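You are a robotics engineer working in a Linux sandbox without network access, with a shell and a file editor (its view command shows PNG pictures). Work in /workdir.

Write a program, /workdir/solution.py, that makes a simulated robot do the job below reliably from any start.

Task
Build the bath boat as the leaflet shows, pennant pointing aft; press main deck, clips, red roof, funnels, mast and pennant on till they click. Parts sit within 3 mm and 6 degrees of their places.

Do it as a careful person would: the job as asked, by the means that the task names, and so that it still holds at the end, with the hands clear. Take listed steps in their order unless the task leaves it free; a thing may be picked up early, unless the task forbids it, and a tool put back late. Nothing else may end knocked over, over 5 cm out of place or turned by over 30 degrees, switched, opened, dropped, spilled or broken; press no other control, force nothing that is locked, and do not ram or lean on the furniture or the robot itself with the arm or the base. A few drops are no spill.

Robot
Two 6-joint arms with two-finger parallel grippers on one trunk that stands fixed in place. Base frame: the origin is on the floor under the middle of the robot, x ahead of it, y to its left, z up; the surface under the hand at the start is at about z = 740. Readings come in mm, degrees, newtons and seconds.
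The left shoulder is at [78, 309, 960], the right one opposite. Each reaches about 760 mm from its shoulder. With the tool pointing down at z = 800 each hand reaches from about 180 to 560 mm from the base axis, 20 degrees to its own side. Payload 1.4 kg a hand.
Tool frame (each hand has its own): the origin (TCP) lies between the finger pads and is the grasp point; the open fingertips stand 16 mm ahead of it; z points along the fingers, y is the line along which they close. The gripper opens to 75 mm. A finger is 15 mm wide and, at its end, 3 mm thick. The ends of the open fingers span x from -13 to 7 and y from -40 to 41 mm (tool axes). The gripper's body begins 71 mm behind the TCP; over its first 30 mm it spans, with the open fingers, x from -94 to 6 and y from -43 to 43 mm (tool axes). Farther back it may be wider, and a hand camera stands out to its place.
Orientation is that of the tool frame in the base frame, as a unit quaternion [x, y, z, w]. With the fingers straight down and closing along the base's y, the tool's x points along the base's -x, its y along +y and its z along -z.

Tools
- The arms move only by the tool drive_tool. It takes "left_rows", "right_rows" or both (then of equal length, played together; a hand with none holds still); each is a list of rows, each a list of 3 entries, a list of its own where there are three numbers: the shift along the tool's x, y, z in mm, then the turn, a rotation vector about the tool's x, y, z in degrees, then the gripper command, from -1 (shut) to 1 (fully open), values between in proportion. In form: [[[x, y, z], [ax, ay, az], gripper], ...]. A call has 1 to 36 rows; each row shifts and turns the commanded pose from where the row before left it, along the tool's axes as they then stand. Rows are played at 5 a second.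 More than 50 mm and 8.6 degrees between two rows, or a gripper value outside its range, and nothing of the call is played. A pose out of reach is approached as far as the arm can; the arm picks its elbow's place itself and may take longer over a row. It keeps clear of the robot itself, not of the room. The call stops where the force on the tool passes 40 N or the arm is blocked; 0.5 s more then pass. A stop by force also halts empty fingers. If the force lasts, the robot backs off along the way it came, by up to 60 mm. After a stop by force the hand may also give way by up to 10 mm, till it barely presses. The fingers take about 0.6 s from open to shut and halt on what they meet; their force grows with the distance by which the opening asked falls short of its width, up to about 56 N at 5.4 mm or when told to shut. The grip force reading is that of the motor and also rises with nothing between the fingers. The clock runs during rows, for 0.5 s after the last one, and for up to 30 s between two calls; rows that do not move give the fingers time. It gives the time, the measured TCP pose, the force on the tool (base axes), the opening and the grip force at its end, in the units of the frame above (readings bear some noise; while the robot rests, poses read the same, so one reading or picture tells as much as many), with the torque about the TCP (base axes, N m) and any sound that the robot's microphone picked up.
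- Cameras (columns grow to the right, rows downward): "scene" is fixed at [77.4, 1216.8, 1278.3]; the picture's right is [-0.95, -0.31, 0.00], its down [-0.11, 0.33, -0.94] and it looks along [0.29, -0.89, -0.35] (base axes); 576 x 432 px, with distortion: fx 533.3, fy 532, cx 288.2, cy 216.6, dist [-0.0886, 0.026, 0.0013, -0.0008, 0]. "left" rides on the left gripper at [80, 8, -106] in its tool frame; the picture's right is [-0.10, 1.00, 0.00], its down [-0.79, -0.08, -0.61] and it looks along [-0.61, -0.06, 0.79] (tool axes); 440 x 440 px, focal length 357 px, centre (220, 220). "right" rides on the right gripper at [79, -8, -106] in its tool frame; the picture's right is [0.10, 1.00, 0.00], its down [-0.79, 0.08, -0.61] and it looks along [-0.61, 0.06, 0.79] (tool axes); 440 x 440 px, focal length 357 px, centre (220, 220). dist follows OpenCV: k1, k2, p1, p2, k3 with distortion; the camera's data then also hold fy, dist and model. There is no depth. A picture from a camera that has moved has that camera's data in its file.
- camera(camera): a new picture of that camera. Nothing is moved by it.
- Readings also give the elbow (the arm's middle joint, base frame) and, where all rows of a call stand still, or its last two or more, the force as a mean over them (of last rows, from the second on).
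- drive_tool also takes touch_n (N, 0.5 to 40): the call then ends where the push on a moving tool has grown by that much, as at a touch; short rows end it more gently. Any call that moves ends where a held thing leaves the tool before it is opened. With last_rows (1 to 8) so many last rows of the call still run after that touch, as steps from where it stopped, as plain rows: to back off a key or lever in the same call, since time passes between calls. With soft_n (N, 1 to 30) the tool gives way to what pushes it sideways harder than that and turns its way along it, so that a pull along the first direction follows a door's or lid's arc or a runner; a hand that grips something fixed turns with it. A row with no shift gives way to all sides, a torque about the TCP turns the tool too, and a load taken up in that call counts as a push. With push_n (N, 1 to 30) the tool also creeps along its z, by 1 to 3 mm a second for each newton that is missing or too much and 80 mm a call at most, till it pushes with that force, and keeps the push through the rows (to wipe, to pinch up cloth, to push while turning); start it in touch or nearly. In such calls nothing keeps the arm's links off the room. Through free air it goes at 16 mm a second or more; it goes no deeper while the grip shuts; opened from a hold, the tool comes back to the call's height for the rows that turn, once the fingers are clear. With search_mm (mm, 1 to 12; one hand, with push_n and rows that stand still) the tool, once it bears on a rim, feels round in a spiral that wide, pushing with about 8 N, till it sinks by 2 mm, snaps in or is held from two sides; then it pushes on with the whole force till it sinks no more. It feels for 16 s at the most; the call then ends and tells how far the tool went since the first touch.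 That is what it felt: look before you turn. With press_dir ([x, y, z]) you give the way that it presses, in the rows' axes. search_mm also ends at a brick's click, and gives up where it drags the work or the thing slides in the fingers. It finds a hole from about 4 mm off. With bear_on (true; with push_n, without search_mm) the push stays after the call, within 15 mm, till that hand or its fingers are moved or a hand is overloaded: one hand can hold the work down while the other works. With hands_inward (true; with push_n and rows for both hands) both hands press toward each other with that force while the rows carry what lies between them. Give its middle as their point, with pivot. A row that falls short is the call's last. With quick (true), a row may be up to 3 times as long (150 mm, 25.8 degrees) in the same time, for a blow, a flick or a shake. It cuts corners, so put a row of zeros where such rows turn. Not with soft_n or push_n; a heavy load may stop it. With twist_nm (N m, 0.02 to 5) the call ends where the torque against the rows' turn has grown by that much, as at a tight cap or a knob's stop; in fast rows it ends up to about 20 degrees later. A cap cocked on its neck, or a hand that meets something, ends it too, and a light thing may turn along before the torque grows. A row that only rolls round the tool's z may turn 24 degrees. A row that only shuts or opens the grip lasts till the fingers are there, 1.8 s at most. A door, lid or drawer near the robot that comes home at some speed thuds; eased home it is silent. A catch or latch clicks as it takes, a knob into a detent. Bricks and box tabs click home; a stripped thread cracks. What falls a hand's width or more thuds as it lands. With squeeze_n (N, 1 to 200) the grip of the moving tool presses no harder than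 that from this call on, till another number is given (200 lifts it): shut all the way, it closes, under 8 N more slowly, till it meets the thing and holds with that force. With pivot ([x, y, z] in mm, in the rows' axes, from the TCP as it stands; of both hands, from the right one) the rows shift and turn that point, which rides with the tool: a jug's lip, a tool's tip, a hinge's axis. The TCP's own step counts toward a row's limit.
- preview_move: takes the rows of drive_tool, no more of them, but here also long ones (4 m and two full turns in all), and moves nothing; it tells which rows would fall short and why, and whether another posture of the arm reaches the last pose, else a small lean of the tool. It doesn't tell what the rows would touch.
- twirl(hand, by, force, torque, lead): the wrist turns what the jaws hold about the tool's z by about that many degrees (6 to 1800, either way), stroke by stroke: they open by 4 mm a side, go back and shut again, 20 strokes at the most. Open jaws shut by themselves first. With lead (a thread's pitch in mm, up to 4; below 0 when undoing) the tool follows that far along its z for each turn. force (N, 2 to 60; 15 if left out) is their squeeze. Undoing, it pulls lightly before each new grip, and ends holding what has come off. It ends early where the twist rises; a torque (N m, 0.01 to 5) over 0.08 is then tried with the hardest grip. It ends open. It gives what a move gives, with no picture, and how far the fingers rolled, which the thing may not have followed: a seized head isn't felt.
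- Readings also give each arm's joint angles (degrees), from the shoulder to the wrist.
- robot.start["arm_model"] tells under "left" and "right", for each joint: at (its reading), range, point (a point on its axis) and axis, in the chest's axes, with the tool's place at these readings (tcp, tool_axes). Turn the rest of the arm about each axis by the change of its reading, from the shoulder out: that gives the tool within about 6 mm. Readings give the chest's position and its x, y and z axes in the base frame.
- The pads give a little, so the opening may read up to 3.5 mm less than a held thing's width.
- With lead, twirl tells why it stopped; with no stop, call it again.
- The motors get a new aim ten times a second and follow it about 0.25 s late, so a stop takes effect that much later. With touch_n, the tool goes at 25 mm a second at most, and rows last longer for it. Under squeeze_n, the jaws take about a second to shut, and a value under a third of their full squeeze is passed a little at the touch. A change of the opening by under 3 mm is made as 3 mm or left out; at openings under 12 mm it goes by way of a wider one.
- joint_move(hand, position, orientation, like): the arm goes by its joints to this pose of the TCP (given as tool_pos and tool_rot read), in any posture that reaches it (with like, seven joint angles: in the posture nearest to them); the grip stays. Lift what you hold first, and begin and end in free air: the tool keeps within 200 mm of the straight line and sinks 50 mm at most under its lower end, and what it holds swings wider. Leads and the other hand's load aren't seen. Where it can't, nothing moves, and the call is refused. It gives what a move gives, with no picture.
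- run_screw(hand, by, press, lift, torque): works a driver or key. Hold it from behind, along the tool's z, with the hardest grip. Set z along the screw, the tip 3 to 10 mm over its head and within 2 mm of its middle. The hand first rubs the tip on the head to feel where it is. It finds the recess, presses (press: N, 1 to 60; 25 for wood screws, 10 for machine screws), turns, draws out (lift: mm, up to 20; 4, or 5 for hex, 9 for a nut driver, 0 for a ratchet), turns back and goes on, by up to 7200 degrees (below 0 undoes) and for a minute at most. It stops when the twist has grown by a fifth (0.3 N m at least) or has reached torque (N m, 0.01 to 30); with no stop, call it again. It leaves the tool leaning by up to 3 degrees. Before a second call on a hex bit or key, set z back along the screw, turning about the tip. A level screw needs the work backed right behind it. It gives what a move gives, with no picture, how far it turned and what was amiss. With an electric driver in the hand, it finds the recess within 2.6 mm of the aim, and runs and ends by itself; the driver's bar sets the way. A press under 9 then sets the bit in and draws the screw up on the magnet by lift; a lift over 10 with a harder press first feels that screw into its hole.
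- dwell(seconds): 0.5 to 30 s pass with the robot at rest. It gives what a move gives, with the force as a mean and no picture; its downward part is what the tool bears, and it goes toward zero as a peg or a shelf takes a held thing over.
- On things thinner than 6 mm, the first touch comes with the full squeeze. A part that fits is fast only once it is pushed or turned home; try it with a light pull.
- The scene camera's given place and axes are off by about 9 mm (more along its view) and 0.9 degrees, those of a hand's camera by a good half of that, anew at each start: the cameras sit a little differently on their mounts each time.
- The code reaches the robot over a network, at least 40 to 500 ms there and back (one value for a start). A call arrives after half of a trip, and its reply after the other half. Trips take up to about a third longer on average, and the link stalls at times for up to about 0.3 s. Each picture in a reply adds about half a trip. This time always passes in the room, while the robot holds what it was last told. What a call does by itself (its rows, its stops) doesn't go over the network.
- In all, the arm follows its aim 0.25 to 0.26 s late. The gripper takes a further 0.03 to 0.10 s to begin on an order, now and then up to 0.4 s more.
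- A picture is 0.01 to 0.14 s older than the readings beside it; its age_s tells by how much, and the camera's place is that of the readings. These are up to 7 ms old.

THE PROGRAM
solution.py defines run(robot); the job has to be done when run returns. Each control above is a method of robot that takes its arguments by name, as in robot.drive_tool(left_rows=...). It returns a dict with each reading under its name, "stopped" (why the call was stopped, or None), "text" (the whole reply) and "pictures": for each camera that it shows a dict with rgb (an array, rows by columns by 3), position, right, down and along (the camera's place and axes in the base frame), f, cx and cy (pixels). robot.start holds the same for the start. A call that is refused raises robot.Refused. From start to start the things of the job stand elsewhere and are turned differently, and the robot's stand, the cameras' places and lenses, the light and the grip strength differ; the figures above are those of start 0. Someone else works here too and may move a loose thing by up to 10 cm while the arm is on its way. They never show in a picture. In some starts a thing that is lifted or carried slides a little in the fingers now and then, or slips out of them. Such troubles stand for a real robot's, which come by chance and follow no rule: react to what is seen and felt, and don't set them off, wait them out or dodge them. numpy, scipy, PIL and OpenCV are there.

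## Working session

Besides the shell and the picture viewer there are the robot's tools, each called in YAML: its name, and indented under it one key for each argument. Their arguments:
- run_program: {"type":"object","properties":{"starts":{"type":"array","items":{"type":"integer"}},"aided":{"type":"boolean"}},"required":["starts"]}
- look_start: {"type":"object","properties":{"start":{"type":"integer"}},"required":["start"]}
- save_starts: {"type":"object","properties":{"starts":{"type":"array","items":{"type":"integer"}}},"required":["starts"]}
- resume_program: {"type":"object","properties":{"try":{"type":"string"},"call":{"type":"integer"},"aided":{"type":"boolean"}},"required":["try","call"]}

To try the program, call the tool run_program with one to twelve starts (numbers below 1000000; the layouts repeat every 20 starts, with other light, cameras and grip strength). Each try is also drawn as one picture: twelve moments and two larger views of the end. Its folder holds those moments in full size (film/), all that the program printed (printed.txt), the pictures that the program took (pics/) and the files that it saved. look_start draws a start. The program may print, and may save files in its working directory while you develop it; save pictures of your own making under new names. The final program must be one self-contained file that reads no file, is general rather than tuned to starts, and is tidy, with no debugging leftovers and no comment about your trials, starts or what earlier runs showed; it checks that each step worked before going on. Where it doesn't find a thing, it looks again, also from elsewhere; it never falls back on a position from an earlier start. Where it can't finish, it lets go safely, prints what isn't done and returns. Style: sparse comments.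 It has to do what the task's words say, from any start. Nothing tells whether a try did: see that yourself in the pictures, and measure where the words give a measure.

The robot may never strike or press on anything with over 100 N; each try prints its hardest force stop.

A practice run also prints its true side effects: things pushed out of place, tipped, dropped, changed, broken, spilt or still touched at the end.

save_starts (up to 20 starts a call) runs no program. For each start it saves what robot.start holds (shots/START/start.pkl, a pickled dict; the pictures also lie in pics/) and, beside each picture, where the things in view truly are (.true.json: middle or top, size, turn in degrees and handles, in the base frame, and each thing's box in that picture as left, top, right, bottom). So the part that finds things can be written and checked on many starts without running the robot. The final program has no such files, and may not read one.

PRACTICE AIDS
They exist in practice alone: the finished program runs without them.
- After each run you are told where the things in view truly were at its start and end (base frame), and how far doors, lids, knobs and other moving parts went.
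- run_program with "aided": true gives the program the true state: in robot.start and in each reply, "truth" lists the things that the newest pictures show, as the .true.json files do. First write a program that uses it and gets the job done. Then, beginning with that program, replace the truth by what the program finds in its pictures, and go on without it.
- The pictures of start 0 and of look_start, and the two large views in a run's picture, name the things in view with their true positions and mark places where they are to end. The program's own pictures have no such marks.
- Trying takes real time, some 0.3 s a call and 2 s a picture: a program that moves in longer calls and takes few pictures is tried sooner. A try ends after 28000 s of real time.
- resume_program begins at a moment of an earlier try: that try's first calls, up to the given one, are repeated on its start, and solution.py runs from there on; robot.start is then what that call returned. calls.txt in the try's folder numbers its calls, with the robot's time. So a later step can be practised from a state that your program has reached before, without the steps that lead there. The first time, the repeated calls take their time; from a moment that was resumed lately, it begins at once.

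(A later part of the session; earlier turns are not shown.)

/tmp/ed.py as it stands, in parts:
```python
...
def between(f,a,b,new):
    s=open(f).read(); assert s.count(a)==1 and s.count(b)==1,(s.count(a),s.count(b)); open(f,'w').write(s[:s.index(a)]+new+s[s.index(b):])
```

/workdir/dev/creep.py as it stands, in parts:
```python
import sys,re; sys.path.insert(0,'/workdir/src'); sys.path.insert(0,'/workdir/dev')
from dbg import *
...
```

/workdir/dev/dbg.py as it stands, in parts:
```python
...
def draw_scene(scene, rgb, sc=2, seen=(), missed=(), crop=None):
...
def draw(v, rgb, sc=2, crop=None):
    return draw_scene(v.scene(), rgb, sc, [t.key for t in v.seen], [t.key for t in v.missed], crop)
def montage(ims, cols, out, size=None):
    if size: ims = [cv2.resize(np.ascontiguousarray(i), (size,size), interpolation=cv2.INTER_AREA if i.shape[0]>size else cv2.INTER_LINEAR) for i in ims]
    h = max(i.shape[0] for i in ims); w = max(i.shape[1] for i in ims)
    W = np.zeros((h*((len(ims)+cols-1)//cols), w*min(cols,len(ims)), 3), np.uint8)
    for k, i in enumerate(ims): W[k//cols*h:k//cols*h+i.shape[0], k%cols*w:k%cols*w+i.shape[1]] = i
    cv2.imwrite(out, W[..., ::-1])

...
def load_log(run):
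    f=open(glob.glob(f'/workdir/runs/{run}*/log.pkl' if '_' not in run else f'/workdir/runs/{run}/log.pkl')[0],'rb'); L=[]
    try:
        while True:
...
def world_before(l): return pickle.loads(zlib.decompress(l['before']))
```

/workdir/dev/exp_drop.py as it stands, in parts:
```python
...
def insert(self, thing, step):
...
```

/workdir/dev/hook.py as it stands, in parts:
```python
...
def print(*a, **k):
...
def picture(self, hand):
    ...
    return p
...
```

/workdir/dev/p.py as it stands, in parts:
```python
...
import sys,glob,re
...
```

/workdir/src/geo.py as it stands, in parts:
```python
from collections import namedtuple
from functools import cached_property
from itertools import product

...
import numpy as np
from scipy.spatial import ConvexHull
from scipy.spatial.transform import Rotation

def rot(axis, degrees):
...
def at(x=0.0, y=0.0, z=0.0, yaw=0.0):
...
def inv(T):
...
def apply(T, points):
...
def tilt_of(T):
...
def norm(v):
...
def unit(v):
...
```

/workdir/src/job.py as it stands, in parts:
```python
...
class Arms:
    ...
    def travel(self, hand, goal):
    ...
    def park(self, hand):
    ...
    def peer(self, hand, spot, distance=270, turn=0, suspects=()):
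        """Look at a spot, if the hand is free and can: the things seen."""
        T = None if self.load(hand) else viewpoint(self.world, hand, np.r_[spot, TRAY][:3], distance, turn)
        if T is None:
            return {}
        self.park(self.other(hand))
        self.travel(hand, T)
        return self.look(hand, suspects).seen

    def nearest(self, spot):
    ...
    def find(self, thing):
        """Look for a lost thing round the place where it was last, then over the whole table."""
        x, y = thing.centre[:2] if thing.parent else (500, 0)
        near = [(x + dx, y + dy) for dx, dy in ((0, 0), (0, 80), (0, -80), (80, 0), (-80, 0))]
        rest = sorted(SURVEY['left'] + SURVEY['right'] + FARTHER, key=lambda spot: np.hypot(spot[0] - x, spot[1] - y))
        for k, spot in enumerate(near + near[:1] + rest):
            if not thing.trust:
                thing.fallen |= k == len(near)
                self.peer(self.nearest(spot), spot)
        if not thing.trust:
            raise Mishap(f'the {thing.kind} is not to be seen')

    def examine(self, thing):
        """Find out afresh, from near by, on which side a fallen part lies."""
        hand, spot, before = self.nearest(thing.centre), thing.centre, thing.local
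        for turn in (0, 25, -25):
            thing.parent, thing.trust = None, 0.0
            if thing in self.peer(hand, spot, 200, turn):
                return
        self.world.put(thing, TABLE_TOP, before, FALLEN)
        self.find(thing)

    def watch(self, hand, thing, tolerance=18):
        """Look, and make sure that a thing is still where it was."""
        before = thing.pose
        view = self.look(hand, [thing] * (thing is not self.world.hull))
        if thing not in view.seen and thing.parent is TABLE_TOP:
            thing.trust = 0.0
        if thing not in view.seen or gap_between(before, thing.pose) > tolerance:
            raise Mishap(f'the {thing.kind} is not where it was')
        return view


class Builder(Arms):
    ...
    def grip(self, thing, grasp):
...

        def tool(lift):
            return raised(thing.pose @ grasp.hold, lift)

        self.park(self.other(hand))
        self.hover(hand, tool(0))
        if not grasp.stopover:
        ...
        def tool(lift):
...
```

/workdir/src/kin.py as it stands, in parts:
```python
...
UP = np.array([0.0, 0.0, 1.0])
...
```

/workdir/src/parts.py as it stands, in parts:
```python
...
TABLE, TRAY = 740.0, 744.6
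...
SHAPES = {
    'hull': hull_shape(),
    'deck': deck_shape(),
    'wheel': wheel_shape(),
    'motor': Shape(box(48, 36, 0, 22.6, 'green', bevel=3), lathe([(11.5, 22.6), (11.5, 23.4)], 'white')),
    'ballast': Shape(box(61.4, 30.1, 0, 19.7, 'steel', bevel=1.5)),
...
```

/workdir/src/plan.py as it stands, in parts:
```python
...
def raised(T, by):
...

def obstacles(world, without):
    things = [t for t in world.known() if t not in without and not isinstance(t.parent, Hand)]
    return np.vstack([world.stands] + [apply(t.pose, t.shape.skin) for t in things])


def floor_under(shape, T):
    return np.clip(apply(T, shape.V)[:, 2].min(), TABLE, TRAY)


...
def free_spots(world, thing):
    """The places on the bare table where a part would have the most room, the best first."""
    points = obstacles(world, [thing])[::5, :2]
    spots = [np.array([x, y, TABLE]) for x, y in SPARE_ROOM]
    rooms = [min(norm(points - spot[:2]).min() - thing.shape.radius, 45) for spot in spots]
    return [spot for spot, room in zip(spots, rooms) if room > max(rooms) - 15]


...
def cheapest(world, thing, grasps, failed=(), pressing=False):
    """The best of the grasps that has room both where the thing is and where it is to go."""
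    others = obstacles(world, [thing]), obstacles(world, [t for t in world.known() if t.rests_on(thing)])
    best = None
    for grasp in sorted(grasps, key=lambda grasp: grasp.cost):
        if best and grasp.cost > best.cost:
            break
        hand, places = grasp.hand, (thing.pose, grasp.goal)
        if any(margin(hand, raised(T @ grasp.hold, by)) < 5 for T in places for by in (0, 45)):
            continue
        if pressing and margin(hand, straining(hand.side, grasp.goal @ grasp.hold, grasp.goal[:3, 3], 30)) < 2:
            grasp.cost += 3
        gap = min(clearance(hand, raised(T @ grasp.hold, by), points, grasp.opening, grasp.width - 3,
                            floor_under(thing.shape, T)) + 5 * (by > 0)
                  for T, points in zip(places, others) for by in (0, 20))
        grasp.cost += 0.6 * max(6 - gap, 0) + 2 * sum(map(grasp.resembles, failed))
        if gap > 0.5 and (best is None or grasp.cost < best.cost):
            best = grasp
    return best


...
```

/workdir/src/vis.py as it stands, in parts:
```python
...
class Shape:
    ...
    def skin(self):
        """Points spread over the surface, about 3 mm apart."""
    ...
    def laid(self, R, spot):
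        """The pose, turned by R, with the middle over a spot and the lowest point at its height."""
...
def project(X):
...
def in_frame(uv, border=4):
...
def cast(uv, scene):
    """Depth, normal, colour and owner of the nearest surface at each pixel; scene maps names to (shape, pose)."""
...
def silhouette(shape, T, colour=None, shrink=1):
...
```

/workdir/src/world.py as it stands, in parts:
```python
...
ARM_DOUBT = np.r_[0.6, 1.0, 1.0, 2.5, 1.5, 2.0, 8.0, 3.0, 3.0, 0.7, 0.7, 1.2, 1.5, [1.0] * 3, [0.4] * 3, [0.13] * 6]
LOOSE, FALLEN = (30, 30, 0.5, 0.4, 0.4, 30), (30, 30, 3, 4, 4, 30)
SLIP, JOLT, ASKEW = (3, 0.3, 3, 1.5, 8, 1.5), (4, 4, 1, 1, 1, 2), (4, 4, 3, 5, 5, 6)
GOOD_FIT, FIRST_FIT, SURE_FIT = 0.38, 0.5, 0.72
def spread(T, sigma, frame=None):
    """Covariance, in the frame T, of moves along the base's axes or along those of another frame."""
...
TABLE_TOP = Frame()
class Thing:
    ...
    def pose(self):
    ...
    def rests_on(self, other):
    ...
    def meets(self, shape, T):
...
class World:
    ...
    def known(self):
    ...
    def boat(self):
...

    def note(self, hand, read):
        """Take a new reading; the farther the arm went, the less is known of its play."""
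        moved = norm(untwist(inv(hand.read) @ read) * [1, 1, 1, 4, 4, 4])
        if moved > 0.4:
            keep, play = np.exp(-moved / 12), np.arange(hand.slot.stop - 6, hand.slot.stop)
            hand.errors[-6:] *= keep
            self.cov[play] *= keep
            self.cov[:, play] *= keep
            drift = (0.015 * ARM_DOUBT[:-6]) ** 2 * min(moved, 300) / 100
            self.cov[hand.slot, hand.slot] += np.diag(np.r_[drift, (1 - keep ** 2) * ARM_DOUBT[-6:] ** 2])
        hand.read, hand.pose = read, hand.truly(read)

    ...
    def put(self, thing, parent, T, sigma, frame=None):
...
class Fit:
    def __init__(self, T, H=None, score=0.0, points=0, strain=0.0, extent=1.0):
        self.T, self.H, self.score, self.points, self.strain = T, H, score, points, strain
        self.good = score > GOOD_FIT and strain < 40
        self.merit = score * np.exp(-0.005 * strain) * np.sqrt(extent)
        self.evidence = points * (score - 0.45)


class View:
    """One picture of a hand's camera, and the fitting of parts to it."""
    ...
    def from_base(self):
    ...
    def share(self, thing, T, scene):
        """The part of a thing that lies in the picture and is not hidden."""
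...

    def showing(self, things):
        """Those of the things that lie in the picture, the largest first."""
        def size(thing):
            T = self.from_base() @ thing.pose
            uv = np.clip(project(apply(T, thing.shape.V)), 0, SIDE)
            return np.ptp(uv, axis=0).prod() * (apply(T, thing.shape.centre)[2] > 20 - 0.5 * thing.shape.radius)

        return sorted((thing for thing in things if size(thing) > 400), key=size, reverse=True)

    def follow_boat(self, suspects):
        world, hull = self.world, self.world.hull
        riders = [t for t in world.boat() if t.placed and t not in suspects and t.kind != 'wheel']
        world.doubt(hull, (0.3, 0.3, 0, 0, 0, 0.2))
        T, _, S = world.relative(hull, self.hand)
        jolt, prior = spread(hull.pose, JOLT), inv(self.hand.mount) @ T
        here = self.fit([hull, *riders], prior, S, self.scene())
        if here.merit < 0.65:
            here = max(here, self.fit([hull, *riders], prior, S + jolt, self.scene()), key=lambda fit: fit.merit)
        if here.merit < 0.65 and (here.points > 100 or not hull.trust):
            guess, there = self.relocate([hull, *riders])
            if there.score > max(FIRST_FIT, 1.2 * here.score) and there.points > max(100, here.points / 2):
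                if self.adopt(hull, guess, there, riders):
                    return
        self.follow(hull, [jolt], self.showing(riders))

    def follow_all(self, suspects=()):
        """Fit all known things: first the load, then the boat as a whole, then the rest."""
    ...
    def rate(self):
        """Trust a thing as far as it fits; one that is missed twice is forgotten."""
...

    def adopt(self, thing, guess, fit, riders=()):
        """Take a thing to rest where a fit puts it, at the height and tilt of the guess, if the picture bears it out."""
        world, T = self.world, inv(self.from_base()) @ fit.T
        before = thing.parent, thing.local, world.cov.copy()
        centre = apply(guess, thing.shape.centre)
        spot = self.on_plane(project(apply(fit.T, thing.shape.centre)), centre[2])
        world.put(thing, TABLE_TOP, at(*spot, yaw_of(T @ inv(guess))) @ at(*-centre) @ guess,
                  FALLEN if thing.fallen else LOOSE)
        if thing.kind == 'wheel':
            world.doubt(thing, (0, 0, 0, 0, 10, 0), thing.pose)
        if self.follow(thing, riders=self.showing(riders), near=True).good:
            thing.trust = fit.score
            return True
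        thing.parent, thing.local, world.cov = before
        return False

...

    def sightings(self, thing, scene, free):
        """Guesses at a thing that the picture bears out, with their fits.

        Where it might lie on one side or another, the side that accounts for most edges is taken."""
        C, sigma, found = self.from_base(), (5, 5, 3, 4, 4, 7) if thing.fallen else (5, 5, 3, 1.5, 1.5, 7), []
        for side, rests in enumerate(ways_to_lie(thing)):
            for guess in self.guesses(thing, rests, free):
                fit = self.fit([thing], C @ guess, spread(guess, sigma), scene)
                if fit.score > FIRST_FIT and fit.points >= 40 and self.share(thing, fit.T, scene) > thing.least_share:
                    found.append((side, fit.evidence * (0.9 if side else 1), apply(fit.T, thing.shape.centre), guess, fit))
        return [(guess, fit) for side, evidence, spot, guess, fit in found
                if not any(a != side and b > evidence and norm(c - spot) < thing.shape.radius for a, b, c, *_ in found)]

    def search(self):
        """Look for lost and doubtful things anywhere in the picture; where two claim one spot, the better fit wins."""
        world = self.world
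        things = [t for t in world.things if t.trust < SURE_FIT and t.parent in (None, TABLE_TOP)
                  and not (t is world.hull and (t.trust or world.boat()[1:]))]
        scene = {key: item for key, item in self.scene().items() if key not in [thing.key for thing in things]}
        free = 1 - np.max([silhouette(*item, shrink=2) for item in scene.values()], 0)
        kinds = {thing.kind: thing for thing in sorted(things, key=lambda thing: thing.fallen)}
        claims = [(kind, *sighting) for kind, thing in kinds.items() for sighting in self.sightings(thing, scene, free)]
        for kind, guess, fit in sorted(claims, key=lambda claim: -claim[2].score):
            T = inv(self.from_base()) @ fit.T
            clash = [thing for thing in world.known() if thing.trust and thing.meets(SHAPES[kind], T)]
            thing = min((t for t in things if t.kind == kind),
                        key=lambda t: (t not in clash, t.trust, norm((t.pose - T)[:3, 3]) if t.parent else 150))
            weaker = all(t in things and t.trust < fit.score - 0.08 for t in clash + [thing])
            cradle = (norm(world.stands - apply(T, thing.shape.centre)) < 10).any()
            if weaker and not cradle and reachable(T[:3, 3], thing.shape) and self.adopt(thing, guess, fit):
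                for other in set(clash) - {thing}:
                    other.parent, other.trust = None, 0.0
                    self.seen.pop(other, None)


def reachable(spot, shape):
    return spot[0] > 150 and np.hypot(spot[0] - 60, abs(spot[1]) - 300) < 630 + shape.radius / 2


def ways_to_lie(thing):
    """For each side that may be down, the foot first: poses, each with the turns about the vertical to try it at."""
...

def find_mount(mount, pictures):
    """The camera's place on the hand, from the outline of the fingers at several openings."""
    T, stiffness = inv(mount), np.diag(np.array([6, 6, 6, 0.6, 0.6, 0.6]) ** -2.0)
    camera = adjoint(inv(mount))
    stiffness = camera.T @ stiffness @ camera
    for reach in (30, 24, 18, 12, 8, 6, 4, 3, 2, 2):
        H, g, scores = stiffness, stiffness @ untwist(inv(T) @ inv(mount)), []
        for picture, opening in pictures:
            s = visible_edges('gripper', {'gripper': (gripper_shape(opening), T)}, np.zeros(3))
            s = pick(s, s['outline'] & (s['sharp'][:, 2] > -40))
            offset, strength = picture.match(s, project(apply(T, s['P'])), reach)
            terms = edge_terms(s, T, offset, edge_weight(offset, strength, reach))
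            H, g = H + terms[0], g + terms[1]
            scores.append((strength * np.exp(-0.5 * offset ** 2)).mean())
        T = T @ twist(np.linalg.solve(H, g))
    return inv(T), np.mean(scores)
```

```bash
cd /workdir; export OMP_NUM_THREADS=1 OPENBLAS_NUM_THREADS=1; python3 dev/v.py 041_start0 21 22 26 28 s=330 c=4; cp /tmp/m.png /tmp/a.png; python3 dev/v.py 041_start3 21 22 23 29 s=330 c=4; cp /tmp/m.png /tmp/b.png; python3 dev/v.py 041_start4 110 111 113 115 s=330 c=4; python3 -c "
import cv2,numpy as np
cv2.imwrite('/tmp/m.png',np.vstack([cv2.imread('/tmp/%s.png'%k) for k in 'abm']))"
```

```text
(no output)
```

View /tmp/m.png

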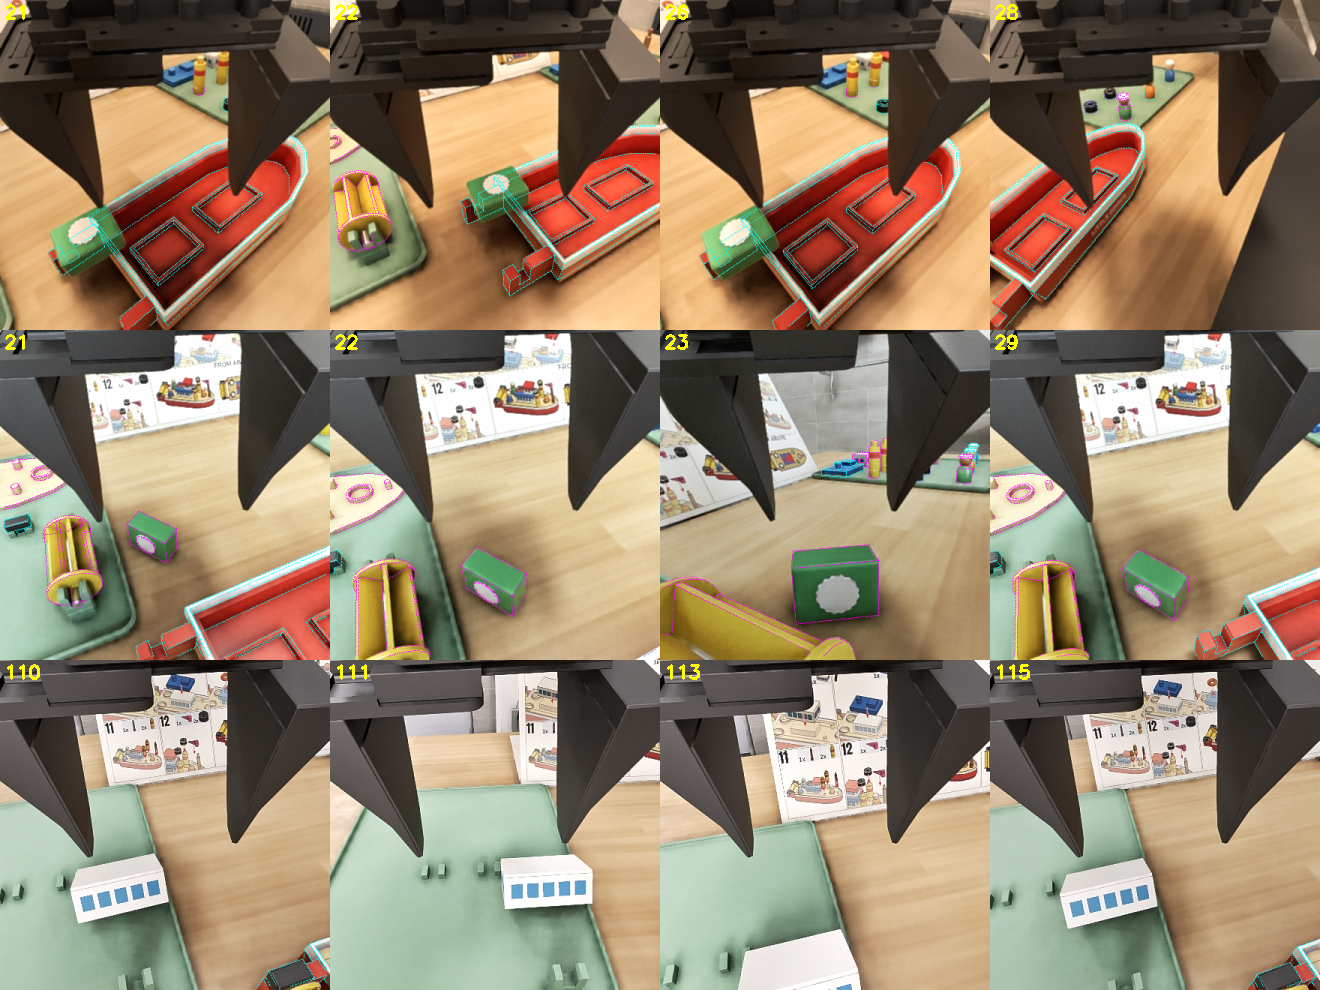

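```bash
cd /workdir; export OMP_NUM_THREADS=1 OPENBLAS_NUM_THREADS=1; cp -r src dev/src_ctx8; python3 - <<'E'
import sys; sys.path.insert(0,'/workdir/dev'); from ed import *
sub('geo',"from scipy.spatial import ConvexHull\n","from scipy.spatial import ConvexHull, cKDTree\n")
sub('geo',"from functools import cached_property\n","from contextlib import suppress\nfrom functools import cached_property\n")
sub('world',"LOOSE, FALLEN = (30, 30, 0.5, 0.4, 0.4, 30), (30, 30, 3, 4, 4, 30)","LOOSE, FALLEN, PERCHED = (30, 30, 0.5, 0.4, 0.4, 30), (30, 30, 3, 4, 4, 30), (30, 30, 15, 12, 12, 30)")
sub('world',"""    def note(self, hand, read):
""","""    def obstacles(self, without):
        things = [t for t in self.known() if t not in without and not isinstance(t.parent, Hand)]
        return np.vstack([self.stands] + [apply(t.pose, t.shape.skin) for t in things])

    def bears(self, thing, T):
        \"\"\"Whether at that pose there would be something for a thing to rest on.\"\"\"
        points = apply(T, thing.shape.skin[::3])
        low, gap = points[:, 2].min(), cKDTree(self.obstacles([thing])).query(points, distance_upper_bound=10)[0].min()
        return low > TABLE - 8 and (low < TRAY + 10 or gap < 10)

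    def note(self, hand, read):
""")
between('plan',"def obstacles(world, without):","def floor_under","")
sub('plan',"points = obstacles(world, [thing])[::5, :2]","points = world.obstacles([thing])[::5, :2]")
sub('plan',"others = obstacles(world, [thing]), obstacles(world, [t for t in world.known() if t.rests_on(thing)])","others = world.obstacles([thing]), world.obstacles([t for t in world.known() if t.rests_on(thing)])")
sub('world',"""        self.evidence = points * (score - 0.45)
""","")
sub('world',"""    def showing(self, things):""","""    def colour_match(self, thing, T, scene):
        uv = project(apply(T, thing.shape.skin[::len(thing.shape.skin) // 400 + 1]))
        _, _, colour, owner = cast(uv, {**scene, thing.key: (thing.shape, T)})
        use = in_frame(uv) & (owner == thing.key)
        x, y = uv[use].astype(int).T
        return self.picture.maybe[colour[use], y, x].sum() / max(use.sum(), 1)

    def showing(self, things):""")
sub('world',"if self.adopt(hull, guess, there, riders):","if self.adopt(hull, guess, there, LOOSE, riders):")
sub('world',"def adopt(self, thing, guess, fit, riders=()):","def adopt(self, thing, guess, fit, doubt, riders=()):")
sub('world',"""@ at(*-centre) @ guess,
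                  FALLEN if thing.fallen else LOOSE)""","""@ at(*-centre) @ guess, doubt)""")
between('world',"    def sightings(self, thing, scene, free):","def reachable","""    def sightings(self, thing, scene, free):
        \"\"\"Guesses at a standing thing that the picture bears out, each with its fit and its doubt.\"\"\"
        for guess in self.guesses(thing, ways_to_lie(thing)[0], free):
            fit = self.fit([thing], self.from_base() @ guess, spread(guess, (5, 5, 3, 1.5, 1.5, 7)), scene)
            if self.convinces(thing, fit, scene):
                yield guess, fit, LOOSE

    def convinces(self, thing, fit, scene):
        return fit.score > FIRST_FIT and fit.points >= 40 and self.share(thing, fit.T, scene) > thing.least_share

    def fallen_sightings(self, thing, scene):
        \"\"\"The same for a thing that may lie on any side, or askew on something; the guess that explains most wins.\"\"\"
        C, shape, found = self.from_base(), thing.shape, []
        free = 1 - np.max([silhouette(*item, None if key == 'gripper' else shape.colours[0], 2)
                           for key, item in scene.items()], 0)
        guesses = [(thing.pose, True)] if thing.trust else []
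        for rests, perched in product(ways_to_lie(thing), (False, True)):
            guesses += [(T, perched) for T in self.guesses(thing, askew(shape, rests) if perched else rests, free)]
        for guess, perched in guesses:
            middle = apply(guess, shape.centre)
            S = spread(guess, (3, 3, 20, 12, 12, 12), pose(C[:3, :3].T, middle)) if perched else \\
                spread(guess, (5, 5, 3, 4, 4, 7), pose(p=middle))
            fit = self.fit([thing], C @ guess, S, scene)
            T = inv(C) @ fit.T
            if self.convinces(thing, fit, scene) and self.world.bears(thing, T):
                evidence = fit.points * (fit.score * self.colour_match(thing, fit.T, scene) - 0.3)
                evidence *= (0.85 if perched else 1) * (0.9 if tilt_of(T) > 45 else 1)
                found.append((evidence, (T, fit, PERCHED) if perched else (guess, fit, FALLEN)))
        return [sighting for evidence, sighting in sorted(found, key=lambda option: -option[0])[:1] if evidence > 0]

    def search(self):
        \"\"\"Look for lost and doubtful things anywhere in the picture; where two claim one spot, the better fit wins.\"\"\"
        world = self.world
        things = [t for t in world.things if t.trust < SURE_FIT and t.parent in (None, TABLE_TOP)
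                  and not (t is world.hull and (t.trust or world.boat()[1:]))]
        scene = {key: item for key, item in self.scene().items() if key not in [thing.key for thing in things]}
        free = 1 - np.max([silhouette(*item, shrink=2) for item in scene.values()], 0)
        claims = [(kind, *sighting) for kind, thing in {t.kind: t for t in sorted(things, key=lambda t: t.fallen)}.items()
                  for sighting in (self.fallen_sightings(thing, scene) if thing.fallen else self.sightings(thing, scene, free))]
        for kind, guess, fit, doubt in sorted(claims, key=lambda claim: -claim[2].score):
            T = inv(self.from_base()) @ fit.T
            clash = [thing for thing in world.known() if thing.trust and thing.meets(SHAPES[kind], T)
                     and (doubt is LOOSE or thing.kind == kind)]
            thing = min((t for t in things if t.kind == kind),
                        key=lambda t: (t not in clash, t.trust, norm((t.pose - T)[:3, 3]) if t.parent else 150))
            weaker = all(t in things and t.trust < fit.score - 0.08 for t in clash + [thing])
            cradle = (norm(world.stands - apply(T, thing.shape.centre)) < 10).any()
            if weaker and not cradle and reachable(T[:3, 3], thing.shape) and self.adopt(thing, guess, fit, doubt):
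                for other in set(clash) - {thing}:
                    other.parent, other.trust = None, 0.0
                    self.seen.pop(other, None)


""")
sub('world',"""def find_mount(""","""def askew(shape, rests):
    leans = [np.eye(3)] + [rot(axis, angle) for axis, angle in product('xy', (22, -22))]
    return [(shape.laid(lean @ rests[0][0][:3, :3], height * UP), np.arange(0, 360, 15))
            for lean, height in product(leans, TRAY + np.array([5, 35, 65]))]


def find_mount(""")
sub('job',"""        self.park(self.other(hand))
        self.travel(hand, T)
        return""","""        self.park(self.other(hand))
        with suppress(Mishap):
            self.travel(hand, T)
        return""")
E
cat > dev/fs.py <<'E'
"""fs.py RUN kind ids : replay the search for a fallen thing on logged pictures -> /tmp/m.png"""
import sys,time; sys.path.insert(0,'/workdir/src'); sys.path.insert(0,'/workdir/dev')
from dbg import *
np.set_printoptions(precision=1,suppress=True,linewidth=200)
ims=[]; args=[a for a in sys.argv[1:] if a!='v']
_cm=View.colour_match
def cm(self,thing,T,scene):
    m=_cm(self,thing,T,scene); f=sys._getframe(1).f_locals
    if 'v' in sys.argv and 'fit' in f: P=f['T']; print('      p%d score %.2f pts %d col %.2f ev %.0f'%(f['perched'],f['fit'].score,f['fit'].points,m,f['fit'].points*(f['fit'].score*m-0.3)),apply(P,thing.shape.centre),'down',-P[2,:3]*10,'zaxis',P[:3,2]*10)
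    return m
View.colour_match=cm
for run,kind,ids in zip(args[::3],args[1::3],args[2::3]):
  L=load_log(run)
  for i in [j for x in ids.split(',') for j in range(int(x.split('-')[0]),int(x.split('-')[-1])+1)]:
    l=L[i]; w=world_before(l); h=w.hands[l['side']]; rgb=cv2.imdecode(l['rgb'],1)
    t=[t for t in w.things if t.kind==kind and not t.placed][0]; t.parent,t.trust,t.fallen=None,0.0,True
    t0=time.time(); v=View(w,h,rgb); v.follow_all(); v.rate(); v.search()
    print(run,i,'%.1fs'%(time.time()-t0),*(('trust %.2f'%t.trust,t.centre,'down',-t.pose[2,:3]*10,'zaxis',t.pose[:3,2]*10,'sd',np.sqrt(np.diag(w.cov)[t.slot])) if t.trust else ('-',)))
    ims.append(draw(v,rgb,1))
montage(ims,5,'/tmp/m.png',300)
E
python3 dev/fs.py 041_start0 motor 21-27 041_start3 motor 21-23 041_start4 cabin 110-118
```

```text
041_start0 21 5.3s trust 0.55 [383.4 157.9 794.6] down [ 0.9 -0.5 -9.9] zaxis [0.6 0.8 9.9] sd [1.9 3.4 1.4 0.6 0.9 0.7]
041_start0 22 4.5s trust 0.56 [400.5 151.9 780.3] down [-1.2  9.3 -3.5] zaxis [ 9.3 -1.   3.5] sd [2.6 4.7 4.1 4.1 1.4 1.7]
041_start0 23 1.2s -
041_start0 24 4.4s -
041_start0 25 3.6s trust 0.50 [404.1 153.7 780. ] down [-2.4  8.5 -4.7] zaxis [ 8.7 -1.6  4.7] sd [3.5 6.3 4.5 4.5 1.9 3.5]
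041_start0 26 5.2s trust 0.55 [382.7 158.5 795.7] down [-1.   0.5 -9.9] zaxis [0.7 0.9 9.9] sd [1.8 3.3 1.2 0.5 0.8 0.7]
041_start0 27 4.9s trust 0.53 [383.  158.7 795.1] down [-1.   0.7 -9.9] zaxis [0.8 0.9 9.9] sd [1.8 3.3 1.3 0.6 0.9 0.7]
041_start3 21 5.4s trust 0.60 [454.4 196.5 754.5] down [-0.1 10.   0.4] zaxis [-6.1  7.9 -0.4] sd [3.2 2.9 3.3 0.9 1.  1.3]
041_start3 22 4.4s trust 0.52 [451.  198.1 760. ] down [ 0.2 10.   0.3] zaxis [-5.9  8.1 -0.3] sd [3.6 2.1 3.2 1.3 1.3 1.6]
041_start3 23 6.4s trust 0.73 [452.5 196.7 757.2] down [ 0.  10.  -0.3] zaxis [-6.   8.   0.3] sd [2.6 0.6 2.2 0.5 0.8 0.5]
041_start4 110 10.3s -
041_start4 111 13.6s -
041_start4 112 9.6s -
041_start4 113 12.2s -
041_start4 114 8.8s -
041_start4 115 11.6s -
041_start4 116 9.8s -
041_start4 117 9.6s -
041_start4 118 3.1s -
```

```bash
cd /workdir; export OMP_NUM_THREADS=1 OPENBLAS_NUM_THREADS=1; python3 dev/fs.py v 041_start0 motor 22 041_start4 cabin 110,111; python3 - <<'E'
import sys,time; sys.path.insert(0,'/workdir/src'); sys.path.insert(0,'/workdir/dev')
from dbg import *
np.set_printoptions(precision=1,suppress=True,linewidth=200)
ims=[]
for run,kind,i in (('041_start0','motor',22),('041_start4','cabin',110),('041_start4','cabin',111)):
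    l=load_log(run)[i]; w=world_before(l); h=w.hands[l['side']]; rgb=cv2.imdecode(l['rgb'],1)
    t=[t for t in w.things if t.kind==kind][0]; t.parent,t.trust,t.fallen=None,0.0,True
    v=View(w,h,rgb); v.follow_all(); v.rate(); scene=v.scene(); C=v.from_base(); shape=t.shape
    free = 1 - np.max([silhouette(*item, None if key == 'gripper' else shape.colours[0], 2) for key, item in scene.items()], 0)
    like=v.picture.like[shape.colours[0]]*cv2.resize(free,(440,440)); ims.append(np.dstack([like*255]*3).astype(np.uint8)[::-1,::-1])
    G=[T for r in ways_to_lie(t) for T in v.guesses(t,askew(shape,r),free)]
    print(run,i,len(G)); fs=[]
    for g in G:
        f=v.fit([t],C@g,spread(g,(3,3,20,12,12,12),pose(C[:3,:3].T,apply(g,shape.centre))),scene); fs.append((f.score,g,f))
    for s,g,f in sorted(fs,key=lambda x:-x[0])[:4]:
        P=inv(C)@f.T; print('   %.2f'%s,f.points,apply(g,shape.centre),g[:3,2]*10,'->',apply(P,shape.centre),P[:3,2]*10,'bears',w.bears(t,P))
    for s,g,f in sorted(fs,key=lambda x:-x[0])[:3]: ims.append(draw_scene({'a':(shape,f.T)},rgb,1,['a']))
montage(ims,4,'/tmp/m.png',330)
E
```

```text
      p1 score 0.56 pts 97 col 0.70 ev 9 [402.  151.2 778.6] down [-1.1  9.3 -3.4] zaxis [ 9.4 -1.   3.4]
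041_start0 22 5.3s trust 0.56 [400.5 151.9 780.3] down [-1.2  9.3 -3.5] zaxis [ 9.3 -1.   3.5] sd [2.6 4.7 4.1 4.1 1.4 1.7]
      p1 score 0.75 pts 297 col 0.90 ev 113 [502.8 274.3 770.5] down [-0.2 -4.4 -9. ] zaxis [ 4.4 -0.1  9. ]
      p1 score 0.76 pts 298 col 0.91 ev 116 [502.8 274.3 770.5] down [ 0.2  4.4 -9. ] zaxis [ 4.4 -0.1  9. ]
      p1 score 0.64 pts 183 col 0.71 ev 28 [498.4 274.2 774.4] down [ 0.1 -4.9 -8.7] zaxis [-4.9 -0.2  8.7]
      p1 score 0.64 pts 183 col 0.70 ev 27 [498.5 274.2 774.3] down [-0.1  4.9 -8.7] zaxis [-4.9 -0.2  8.7]
      p1 score 0.73 pts 397 col 0.84 ev 124 [501.8 274.  769.9] down [ 0.  -5.2  8.6] zaxis [-5.2 -0.  -8.6]
      p1 score 0.73 pts 380 col 0.81 ev 111 [501.8 274.  769.9] down [-0.   5.1  8.6] zaxis [-5.1 -0.  -8.6]
      p1 score 0.52 pts 169 col 0.69 ev 10 [477.9 263.9 792. ] down [ 8.7  0.4 -5. ] zaxis [8.7 0.1 5. ]
041_start4 110 9.7s -
      p1 score 0.85 pts 328 col 0.84 ev 137 [502.1 273.9 769.5] down [-0.1 -5.  -8.7] zaxis [ 5.  -0.   8.7]
      p1 score 0.82 pts 327 col 0.86 ev 132 [502.2 273.9 769.5] down [ 0.1  4.9 -8.7] zaxis [ 4.9 -0.   8.7]
      p1 score 0.65 pts 202 col 0.66 ev 26 [498.5 274.5 773.7] down [-0.2 -4.9 -8.7] zaxis [-4.9  0.3  8.7]
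      p1 score 0.63 pts 182 col 0.66 ev 22 [498.3 274.6 774.2] down [ 0.6  4.9 -8.7] zaxis [-4.9  0.7  8.7]
      p1 score 0.72 pts 422 col 0.72 ev 91 [501.7 274.  769.7] down [ 0.  -5.1  8.6] zaxis [-5.1 -0.  -8.6]
      p1 score 0.72 pts 418 col 0.73 ev 92 [501.7 274.  769.7] down [-0.   5.1  8.6] zaxis [-5.1 -0.  -8.6]
      p1 score 0.82 pts 413 col 0.75 ev 129 [501.5 273.9 769.6] down [-0.   5.5  8.3] zaxis [-5.5 -0.  -8.3]
      p1 score 0.62 pts 182 col 0.72 ev 27 [468.1 290.  809.4] down [ 8.6 -0.2  5. ] zaxis [-8.6 -0.  -5. ]
      p1 score 0.66 pts 201 col 0.63 ev 24 [467.7 290.2 809.3] down [ 8.7  0.3 -5. ] zaxis [8.7 0.  5. ]
041_start4 111 12.7s -
041_start0 22 16
   0.56 97 [408.3 147.4 770.7] [ 9.  -2.4  3.7] -> [402.  151.2 778.6] [ 9.4 -1.   3.4] bears True
   0.56 90 [411.  144.2 766.4] [ 3.7  0.  -9.3] -> [412.6 145.8 761.9] [ 1.9 -0.2 -9.8] bears True
   0.56 91 [411.  144.2 766.4] [ 3.7 -0.  -9.3] -> [412.7 145.7 761.8] [ 1.9 -0.1 -9.8] bears True
   0.50 226 [410.4 144.6 767.2] [ 3.7 -0.   9.3] -> [402.9 149.4 772.8] [-0.9  0.6  9.9] bears True
041_start4 110 32
   0.76 298 [502.8 274.1 773. ] [ 3.7 -0.   9.3] -> [502.8 274.3 770.5] [ 4.4 -0.1  9. ] bears True
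   0.75 297 [502.8 274.1 773. ] [ 3.7 -0.   9.3] -> [502.8 274.3 770.5] [ 4.4 -0.1  9. ] bears True
   0.73 397 [502.8 274.1 773. ] [-3.7  0.  -9.3] -> [501.8 274.  769.9] [-5.2 -0.  -8.6] bears True
   0.73 380 [502.8 274.1 773. ] [-3.7 -0.  -9.3] -> [501.8 274.  769.9] [-5.1 -0.  -8.6] bears True
041_start4 111 60
   0.90 26 [684.4  92.3 778. ] [-9.   2.4  3.7] -> [679.4  92.9 784.9] [-8.7  2.3  4.3] bears True
   0.85 328 [501.8 274.8 773. ] [ 3.7 -0.   9.3] -> [502.1 273.9 769.5] [ 5.  -0.   8.7] bears True
   0.82 413 [490. 276. 778.] [-9.3  0.  -3.7] -> [501.5 273.9 769.6] [-5.5 -0.  -8.3] bears True
   0.82 327 [501.8 274.8 773. ] [ 3.7 -0.   9.3] -> [502.2 273.9 769.5] [ 4.9 -0.   8.7] bears True
```

View /tmp/m.png

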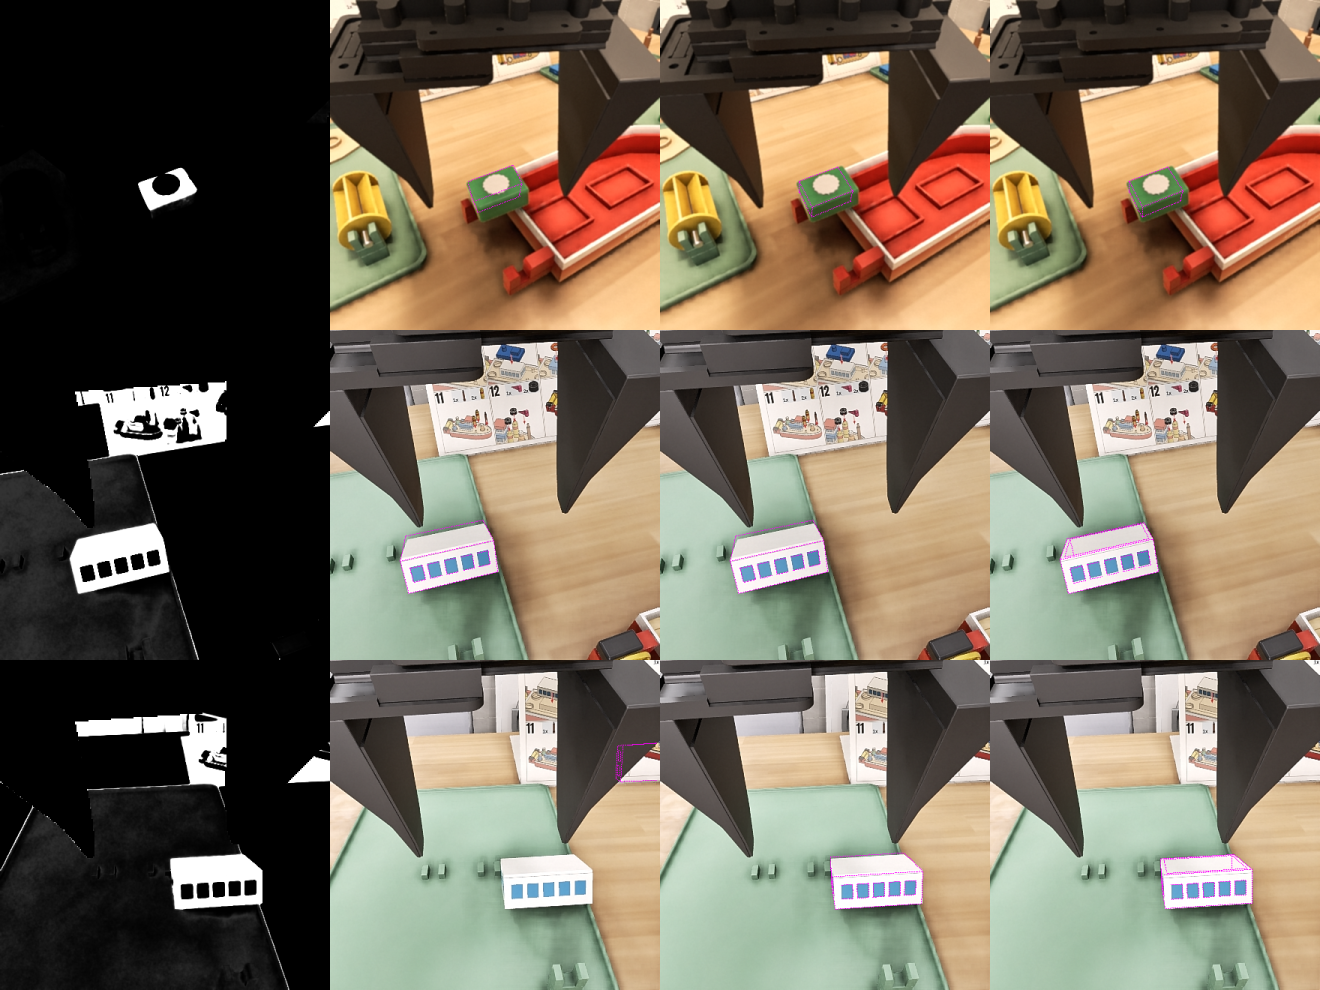

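```bash
cd /workdir; export OMP_NUM_THREADS=1 OPENBLAS_NUM_THREADS=1; python3 - <<'E'
import sys; sys.path.insert(0,'/workdir/dev'); from ed import *
between('world',"            if self.convinces(thing, fit, scene) and self.world.bears","    def search(self):","""            quality = self.convinces(thing, fit, scene) and fit.score * self.colour_match(thing, fit.T, scene)
            if quality > 0.4 and self.world.bears(thing, T):
                evidence = fit.points * quality ** 3 * (0.8 if perched else 1) * (0.9 if tilt_of(T) > 45 else 1)
                found.append((evidence, apply(T, shape.centre), (T, fit, PERCHED) if perched else (guess, fit, FALLEN)))
        return [sighting for evidence, spot, sighting in found
                if not any(more > evidence and norm(other - spot) < 1.5 * shape.radius for more, other, _ in found)]

""")
sub('world',"cradle = (norm(","cradle = doubt is LOOSE and (norm(")
between('job',"    def examine(self, thing):","    def watch(","""    def examine(self, thing):
        \"\"\"Find out afresh how a fallen part lies, till a picture from near by agrees with the one before.\"\"\"
        hand, last = self.nearest(thing.centre), thing.local
        for turn in (0, 25, -25, 10, -10):
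            spot, thing.parent, thing.trust = apply(last, thing.shape.centre), None, 0.0
            if thing in self.peer(hand, spot, 200, turn):
                if norm(thing.centre - spot) < 12 and thing.local[:3, 2] @ last[:3, 2] > 0.95:
                    return
                last = thing.local
        if not thing.parent:
            self.world.put(thing, TABLE_TOP, last, PERCHED)
            self.find(thing)

""")
sub('job',"thing.fallen |= k == len(near)","thing.fallen |= k == len(near) and thing is not self.world.hull")
sub('job',"""        def tool(lift):
            return raised(thing.pose @ grasp.hold, lift)

        self.park(self.other(hand))""","""        def tool(lift):
            T = thing.pose @ grasp.hold
            return pose(p=lift * unit(UP - T[:3, 1] * T[2, 1])) @ T

        self.park(self.other(hand))""")
s=open('dev/fs.py').read().replace("f['fit'].points*(f['fit'].score*m-0.3)","f['fit'].points*(f['fit'].score*m)**3"); open('dev/fs.py','w').write(s)
E
grep -A3 "dropped at" runs/041_start2/debug.txt | grep -E "LOOK" | cut -c1-30 | tr '\n' ' '; (python3 dev/fs.py 038_start49 cabin 19,22,23,24,28,29,34 041_start4 cabin 110,111,115 041_start0 motor 21,22,25 > /tmp/o1.txt &  python3 dev/fs.py 039_start40 cabin 10,11 039_start40 motor 10,11,12,13 039_start40 ballast 10,11 039_start40 deck 11,12 039_start40 'sun deck' 7,8,9 039_start40 wheelhouse 6,7,8 039_start40 roof 6,7,8 > /tmp/o2.txt; wait); cut -c1-120 /tmp/o1.txt /tmp/o2.txt
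```

```text
038_start49 19 8.2s -
038_start49 22 6.9s trust 0.83 [255.6  60.9 757.2] down [ -0.1   0.1 -10. ] zaxis [ 0.1  0.1 10. ] sd [2.1 3.2 1.  0.7 0
038_start49 23 16.0s trust 0.80 [255.6  60.  756.5] down [-0. -0. 10.] zaxis [ -0.  -0. -10.] sd [2.  3.1 0.6 0.3 0.2 0.
038_start49 24 8.4s -
038_start49 28 10.4s trust 0.76 [299.1 397.1 780. ] down [10.  -0.  -0.1] zaxis [-3.6  9.3  0.1] sd [1.1 3.8 2.7 0.5 0.4
038_start49 29 6.2s trust 0.81 [298.8 396.3 780.6] down [10. -0.  0.] zaxis [ 3.6 -9.3 -0. ] sd [1.3 4.  3.1 0.5 2.6 2. 
038_start49 34 12.1s trust 0.87 [539.4  48.  755.4] down [  0.  -0. -10.] zaxis [-0. -0. 10.] sd [2.7 3.2 0.9 0.3 0.5 0.
041_start4 110 9.5s trust 0.76 [502.9 274.4 770.4] down [ 0.2  4.4 -9. ] zaxis [ 4.4 -0.1  9. ] sd [1.7 2.7 1.7 0.7 0.5 
041_start4 111 12.1s trust 0.85 [501.4 274.  769.5] down [-0.  -5.3 -8.5] zaxis [5.3 0.  8.5] sd [1.9 2.7 2.4 0.4 0.3 0.
041_start4 115 9.9s trust 0.83 [502.1 274.  769.1] down [0.  5.5 8.3] zaxis [-5.5 -0.  -8.3] sd [1.6 2.6 1.8 0.3 0.4 0.6
041_start0 21 4.7s -
041_start0 22 4.5s -
041_start0 25 3.9s -
039_start40 10 9.7s -
039_start40 11 27.1s trust 0.94 [496.9 454.5 758.6] down [  0.1  -0.  -10. ] zaxis [-0.  -0.1 10. ] sd [5.9 7.5 1.2 0.4 
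039_start40 10 3.9s -
039_start40 11 7.4s trust 0.81 [424.5 365.2 755.7] down [  0.1   0.  -10. ] zaxis [ 0.  -0.1 10. ] sd [5.  7.4 1.5 0.7 0
039_start40 12 0.2s -
039_start40 13 0.2s -
039_start40 10 13.4s trust 0.55 [ 590.5 -161.9  843.3] down [ 5.6 -1.2 -8.2] zaxis [-5.1  2.8  8.2] sd [5.  5.6 5.  2.1 
039_start40 11 21.0s trust 0.77 [419.7 450.1 753.8] down [  0.   -0.2 -10. ] zaxis [-0.2 -0.  10. ] sd [5.  7.5 1.6 0.6 
039_start40 11 35.3s trust 0.85 [627.6 374.7 753.2] down [  0.    0.1 -10. ] zaxis [ 0.1 -0.  10. ] sd [8.9 7.5 1.4 0.5 
039_start40 12 40.0s trust 0.86 [625.5 362.7 754.4] down [  0.   0. -10.] zaxis [ 0. -0. 10.] sd [6.2 6.8 1.1 0.4 0.4 0.
039_start40 7 8.4s trust 0.52 [ 612.7 -191.3  784.7] down [-7.6 -1.5  6.3] zaxis [-7.7 -0.7 -6.3] sd [7.5 6.3 5.2 1.8 1.
039_start40 8 8.5s trust 0.91 [ 648.8 -163.3  756.2] down [ -0.1   0.1 -10. ] zaxis [ 0.1  0.1 10. ] sd [5.6 5.8 1.2 0.5
039_start40 9 6.4s trust 0.91 [ 649.3 -162.8  755.9] down [ -0.    0.1 -10. ] zaxis [ 0.1  0.  10. ] sd [5.3 5.7 1.9 0.7
039_start40 6 16.3s trust 0.60 [690.6 -98.3 765.1] down [ 8.7  0.1 -5. ] zaxis [-8.6 -1.1  5. ] sd [ 5.9 12.1 13.3 11.  
039_start40 7 6.3s trust 0.80 [ 649.8 -256.7  757.1] down [ -0.   0. -10.] zaxis [ 0.  0. 10.] sd [6.  6.2 1.8 0.8 0.8 1
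039_start40 8 6.3s trust 0.84 [ 651.6 -258.6  756.7] down [ -0.   -0.1 -10. ] zaxis [-0.1 -0.  10. ] sd [5.6 5.8 1.7 0.6
039_start40 6 5.0s trust 0.65 [ 652.2 -333.9  748.5] down [-0.1 -0.  10. ] zaxis [  0.1  -0.  -10. ] sd [7.7 8.2 2.6 1.4
039_start40 7 4.4s trust 0.97 [ 651.9 -332.1  749.2] down [ -0.1   0.2 -10. ] zaxis [ 0.2  0.1 10. ] sd [5.8 6.3 2.1 0.7
039_start40 8 7.1s -
```

```bash
cd /workdir; export OMP_NUM_THREADS=1 OPENBLAS_NUM_THREADS=1; for r in 041_start2 041_start4; do python3 dev/p.py $r | awk '/dropped on/{on=1} /PLACED/{on=0} on' | grep -E "grasp|FOUND" | sed -E 's/(LOOK#[0-9]+).*(FOUND\[[^]]*\]).*/\1 \2/; s/ yaw.*thing/ /' | cut -c1-100 | tr '\n' '|' | sed 's/ grasp/\ngrasp/g' ; echo; done
```

```text
 60 LOOK#21 FOUND['motor 1']| 62 LOOK#22 FOUND['motor 1']|
grasp motor 1 left  [420.4 364.1 744.6] -89.2 down [0. -0. -1.] 0.3s| 100 LOOK#34 FOUND['ballast 2']| 102 LOOK#35 FOUND['ballast 2']|
grasp ballast 2 left  [501.6 252. 756.3] -140.1 down [-0. 1. -0.1] goal [491.9 124.5 747.5] [0. 0.5| 124 LOOK#41 FOUND['ballast 2']|
grasp ballast 2 left  [489.2 119.6 741. ] -21.9 down [-0. -0. -1.] 0.5s| 164 LOOK#53 FOUND['deck 3']| 166 LOOK#54 FOUND['deck 3']|
grasp deck 3 left  [624.6 362.9 744. ] -89.6 down [0. 0. -1.] 0.1s| 333 LOOK#94 FOUND['cabin 7']| 335 LOOK#95 FOUND['cabin 7']|
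grasp cabin 7 left  [527.2 175.6 740.3] -10.5 down [0. -0. -1.] 0.2s| 376 LOOK#107 FOUND['sun deck 8']| 379 LOOK#108 FOUND['sun deck 8']|
grasp sun deck 8 right  [500. -11. 740.2] -97.7 down [-0. 0. -1.] 0.1s| 459 LOOK#134 FOUND['wheelhouse 10']| 461 LOOK#135 FOUND['wheelhouse 10']|
grasp wheelhouse 10 right  [609.5 -235.1 762.3] -151.4 down [1. -0. 0.] goal [300. -293.2 748.9] [0| 483 LOOK#141 FOUND['wheelhouse 10']|
grasp wheelhouse 10 right  [299.4 -305.6 741.8] -89.1 down [-0. 0. -1.] 0.1s| 523 LOOK#154 FOUND['roof 11']| 525 LOOK#155 FOUND['roof 11']|
grasp roof 11 right  [536.4 -62.4 750.6] -66.1 down [-0. 0. 1.] goal [300. -300. 752.] [-0. -0. 1.]| 545 LOOK#161 FOUND['roof 11', 'funnel 17']|
grasp roof 11 right  [301.4 -300.8 753.2] -73.4 down [0. 0. 1.] goal [492. 44.3 761.1] [0. 1. 0.] 2| 568 LOOK#167 FOUND['roof 11']|
grasp roof 11 left  [491.2 43.2 761.8] 108.7 down [1. -0. 0.] goal [299.6 391. 743.7] [0.2 -0. -1. | 575 LOOK#170 FOUND['funnel 17']| 589 LOOK#174 FOUND['roof 11']|
grasp roof 11 left  [299.9 388.9 742. ] -69.6 down [0. 0. -1.] 0.1s|
 59 LOOK#21 FOUND['motor 1']| 61 LOOK#22 FOUND['motor 1']|
grasp motor 1 left  [449.7 369.8 767.2] -153.0 down [-0.1 -0. 1. ] goal [295.9 400.9 765.9] [1. -0.| 81 LOOK#28 FOUND['motor 1']|
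grasp motor 1 left  [298.7 396.8 765.2] -62.5 down [1. -0. -0.] goal [540.1 51. 742.1] [0.1 -0. -1.| 87 LOOK#30 FOUND['motor 1']|
grasp motor 1 left  [297.5 396.5 766.6] -61.2 down [1. -0. -0.] goal [491. 51.8 744.2] [0.2 -0. -1.| 93 LOOK#32 FOUND['motor 1']|
grasp motor 1 left  [299.5 397.2 763.4] -64.4 down [1. 0. 0.] goal [540.5 54. 748.2] [0.3 -0. -0.9]| 99 LOOK#34 FOUND['motor 1']|
grasp motor 1 left  [297.4 396.7 767. ] -61.3 down [1. -0. -0.] goal [491. 51.8 744.2] [0.2 -0. -1.| 120 LOOK#40 FOUND['motor 1']|
grasp motor 1 left  [487.4 47.8 741.2] -120.6 down [0. -0. -1.] 0.6s| 162 LOOK#53 FOUND['ballast 2']| 164 LOOK#54 FOUND['ballast 2']|
grasp NONE ballast 2 [584.5 85.1 740.3] [-0. -0. -1.]|
grasp ballast 2 left  [584.5 85.1 740.3] 13.0 down [-0. -0. -1.] 0.1s| 184 LOOK#60 FOUND['ballast 2']|
grasp ballast 2 left  [489.7 120. 740.8] -88.3 down [0. -0. -1.] 0.5s| 225 LOOK#72 FOUND['deck 3']| 227 LOOK#73 FOUND['deck 3']|
grasp deck 3 left  [628.9 362.2 743.1] -90.1 down [0. 0. -1.] 0.1s|
```

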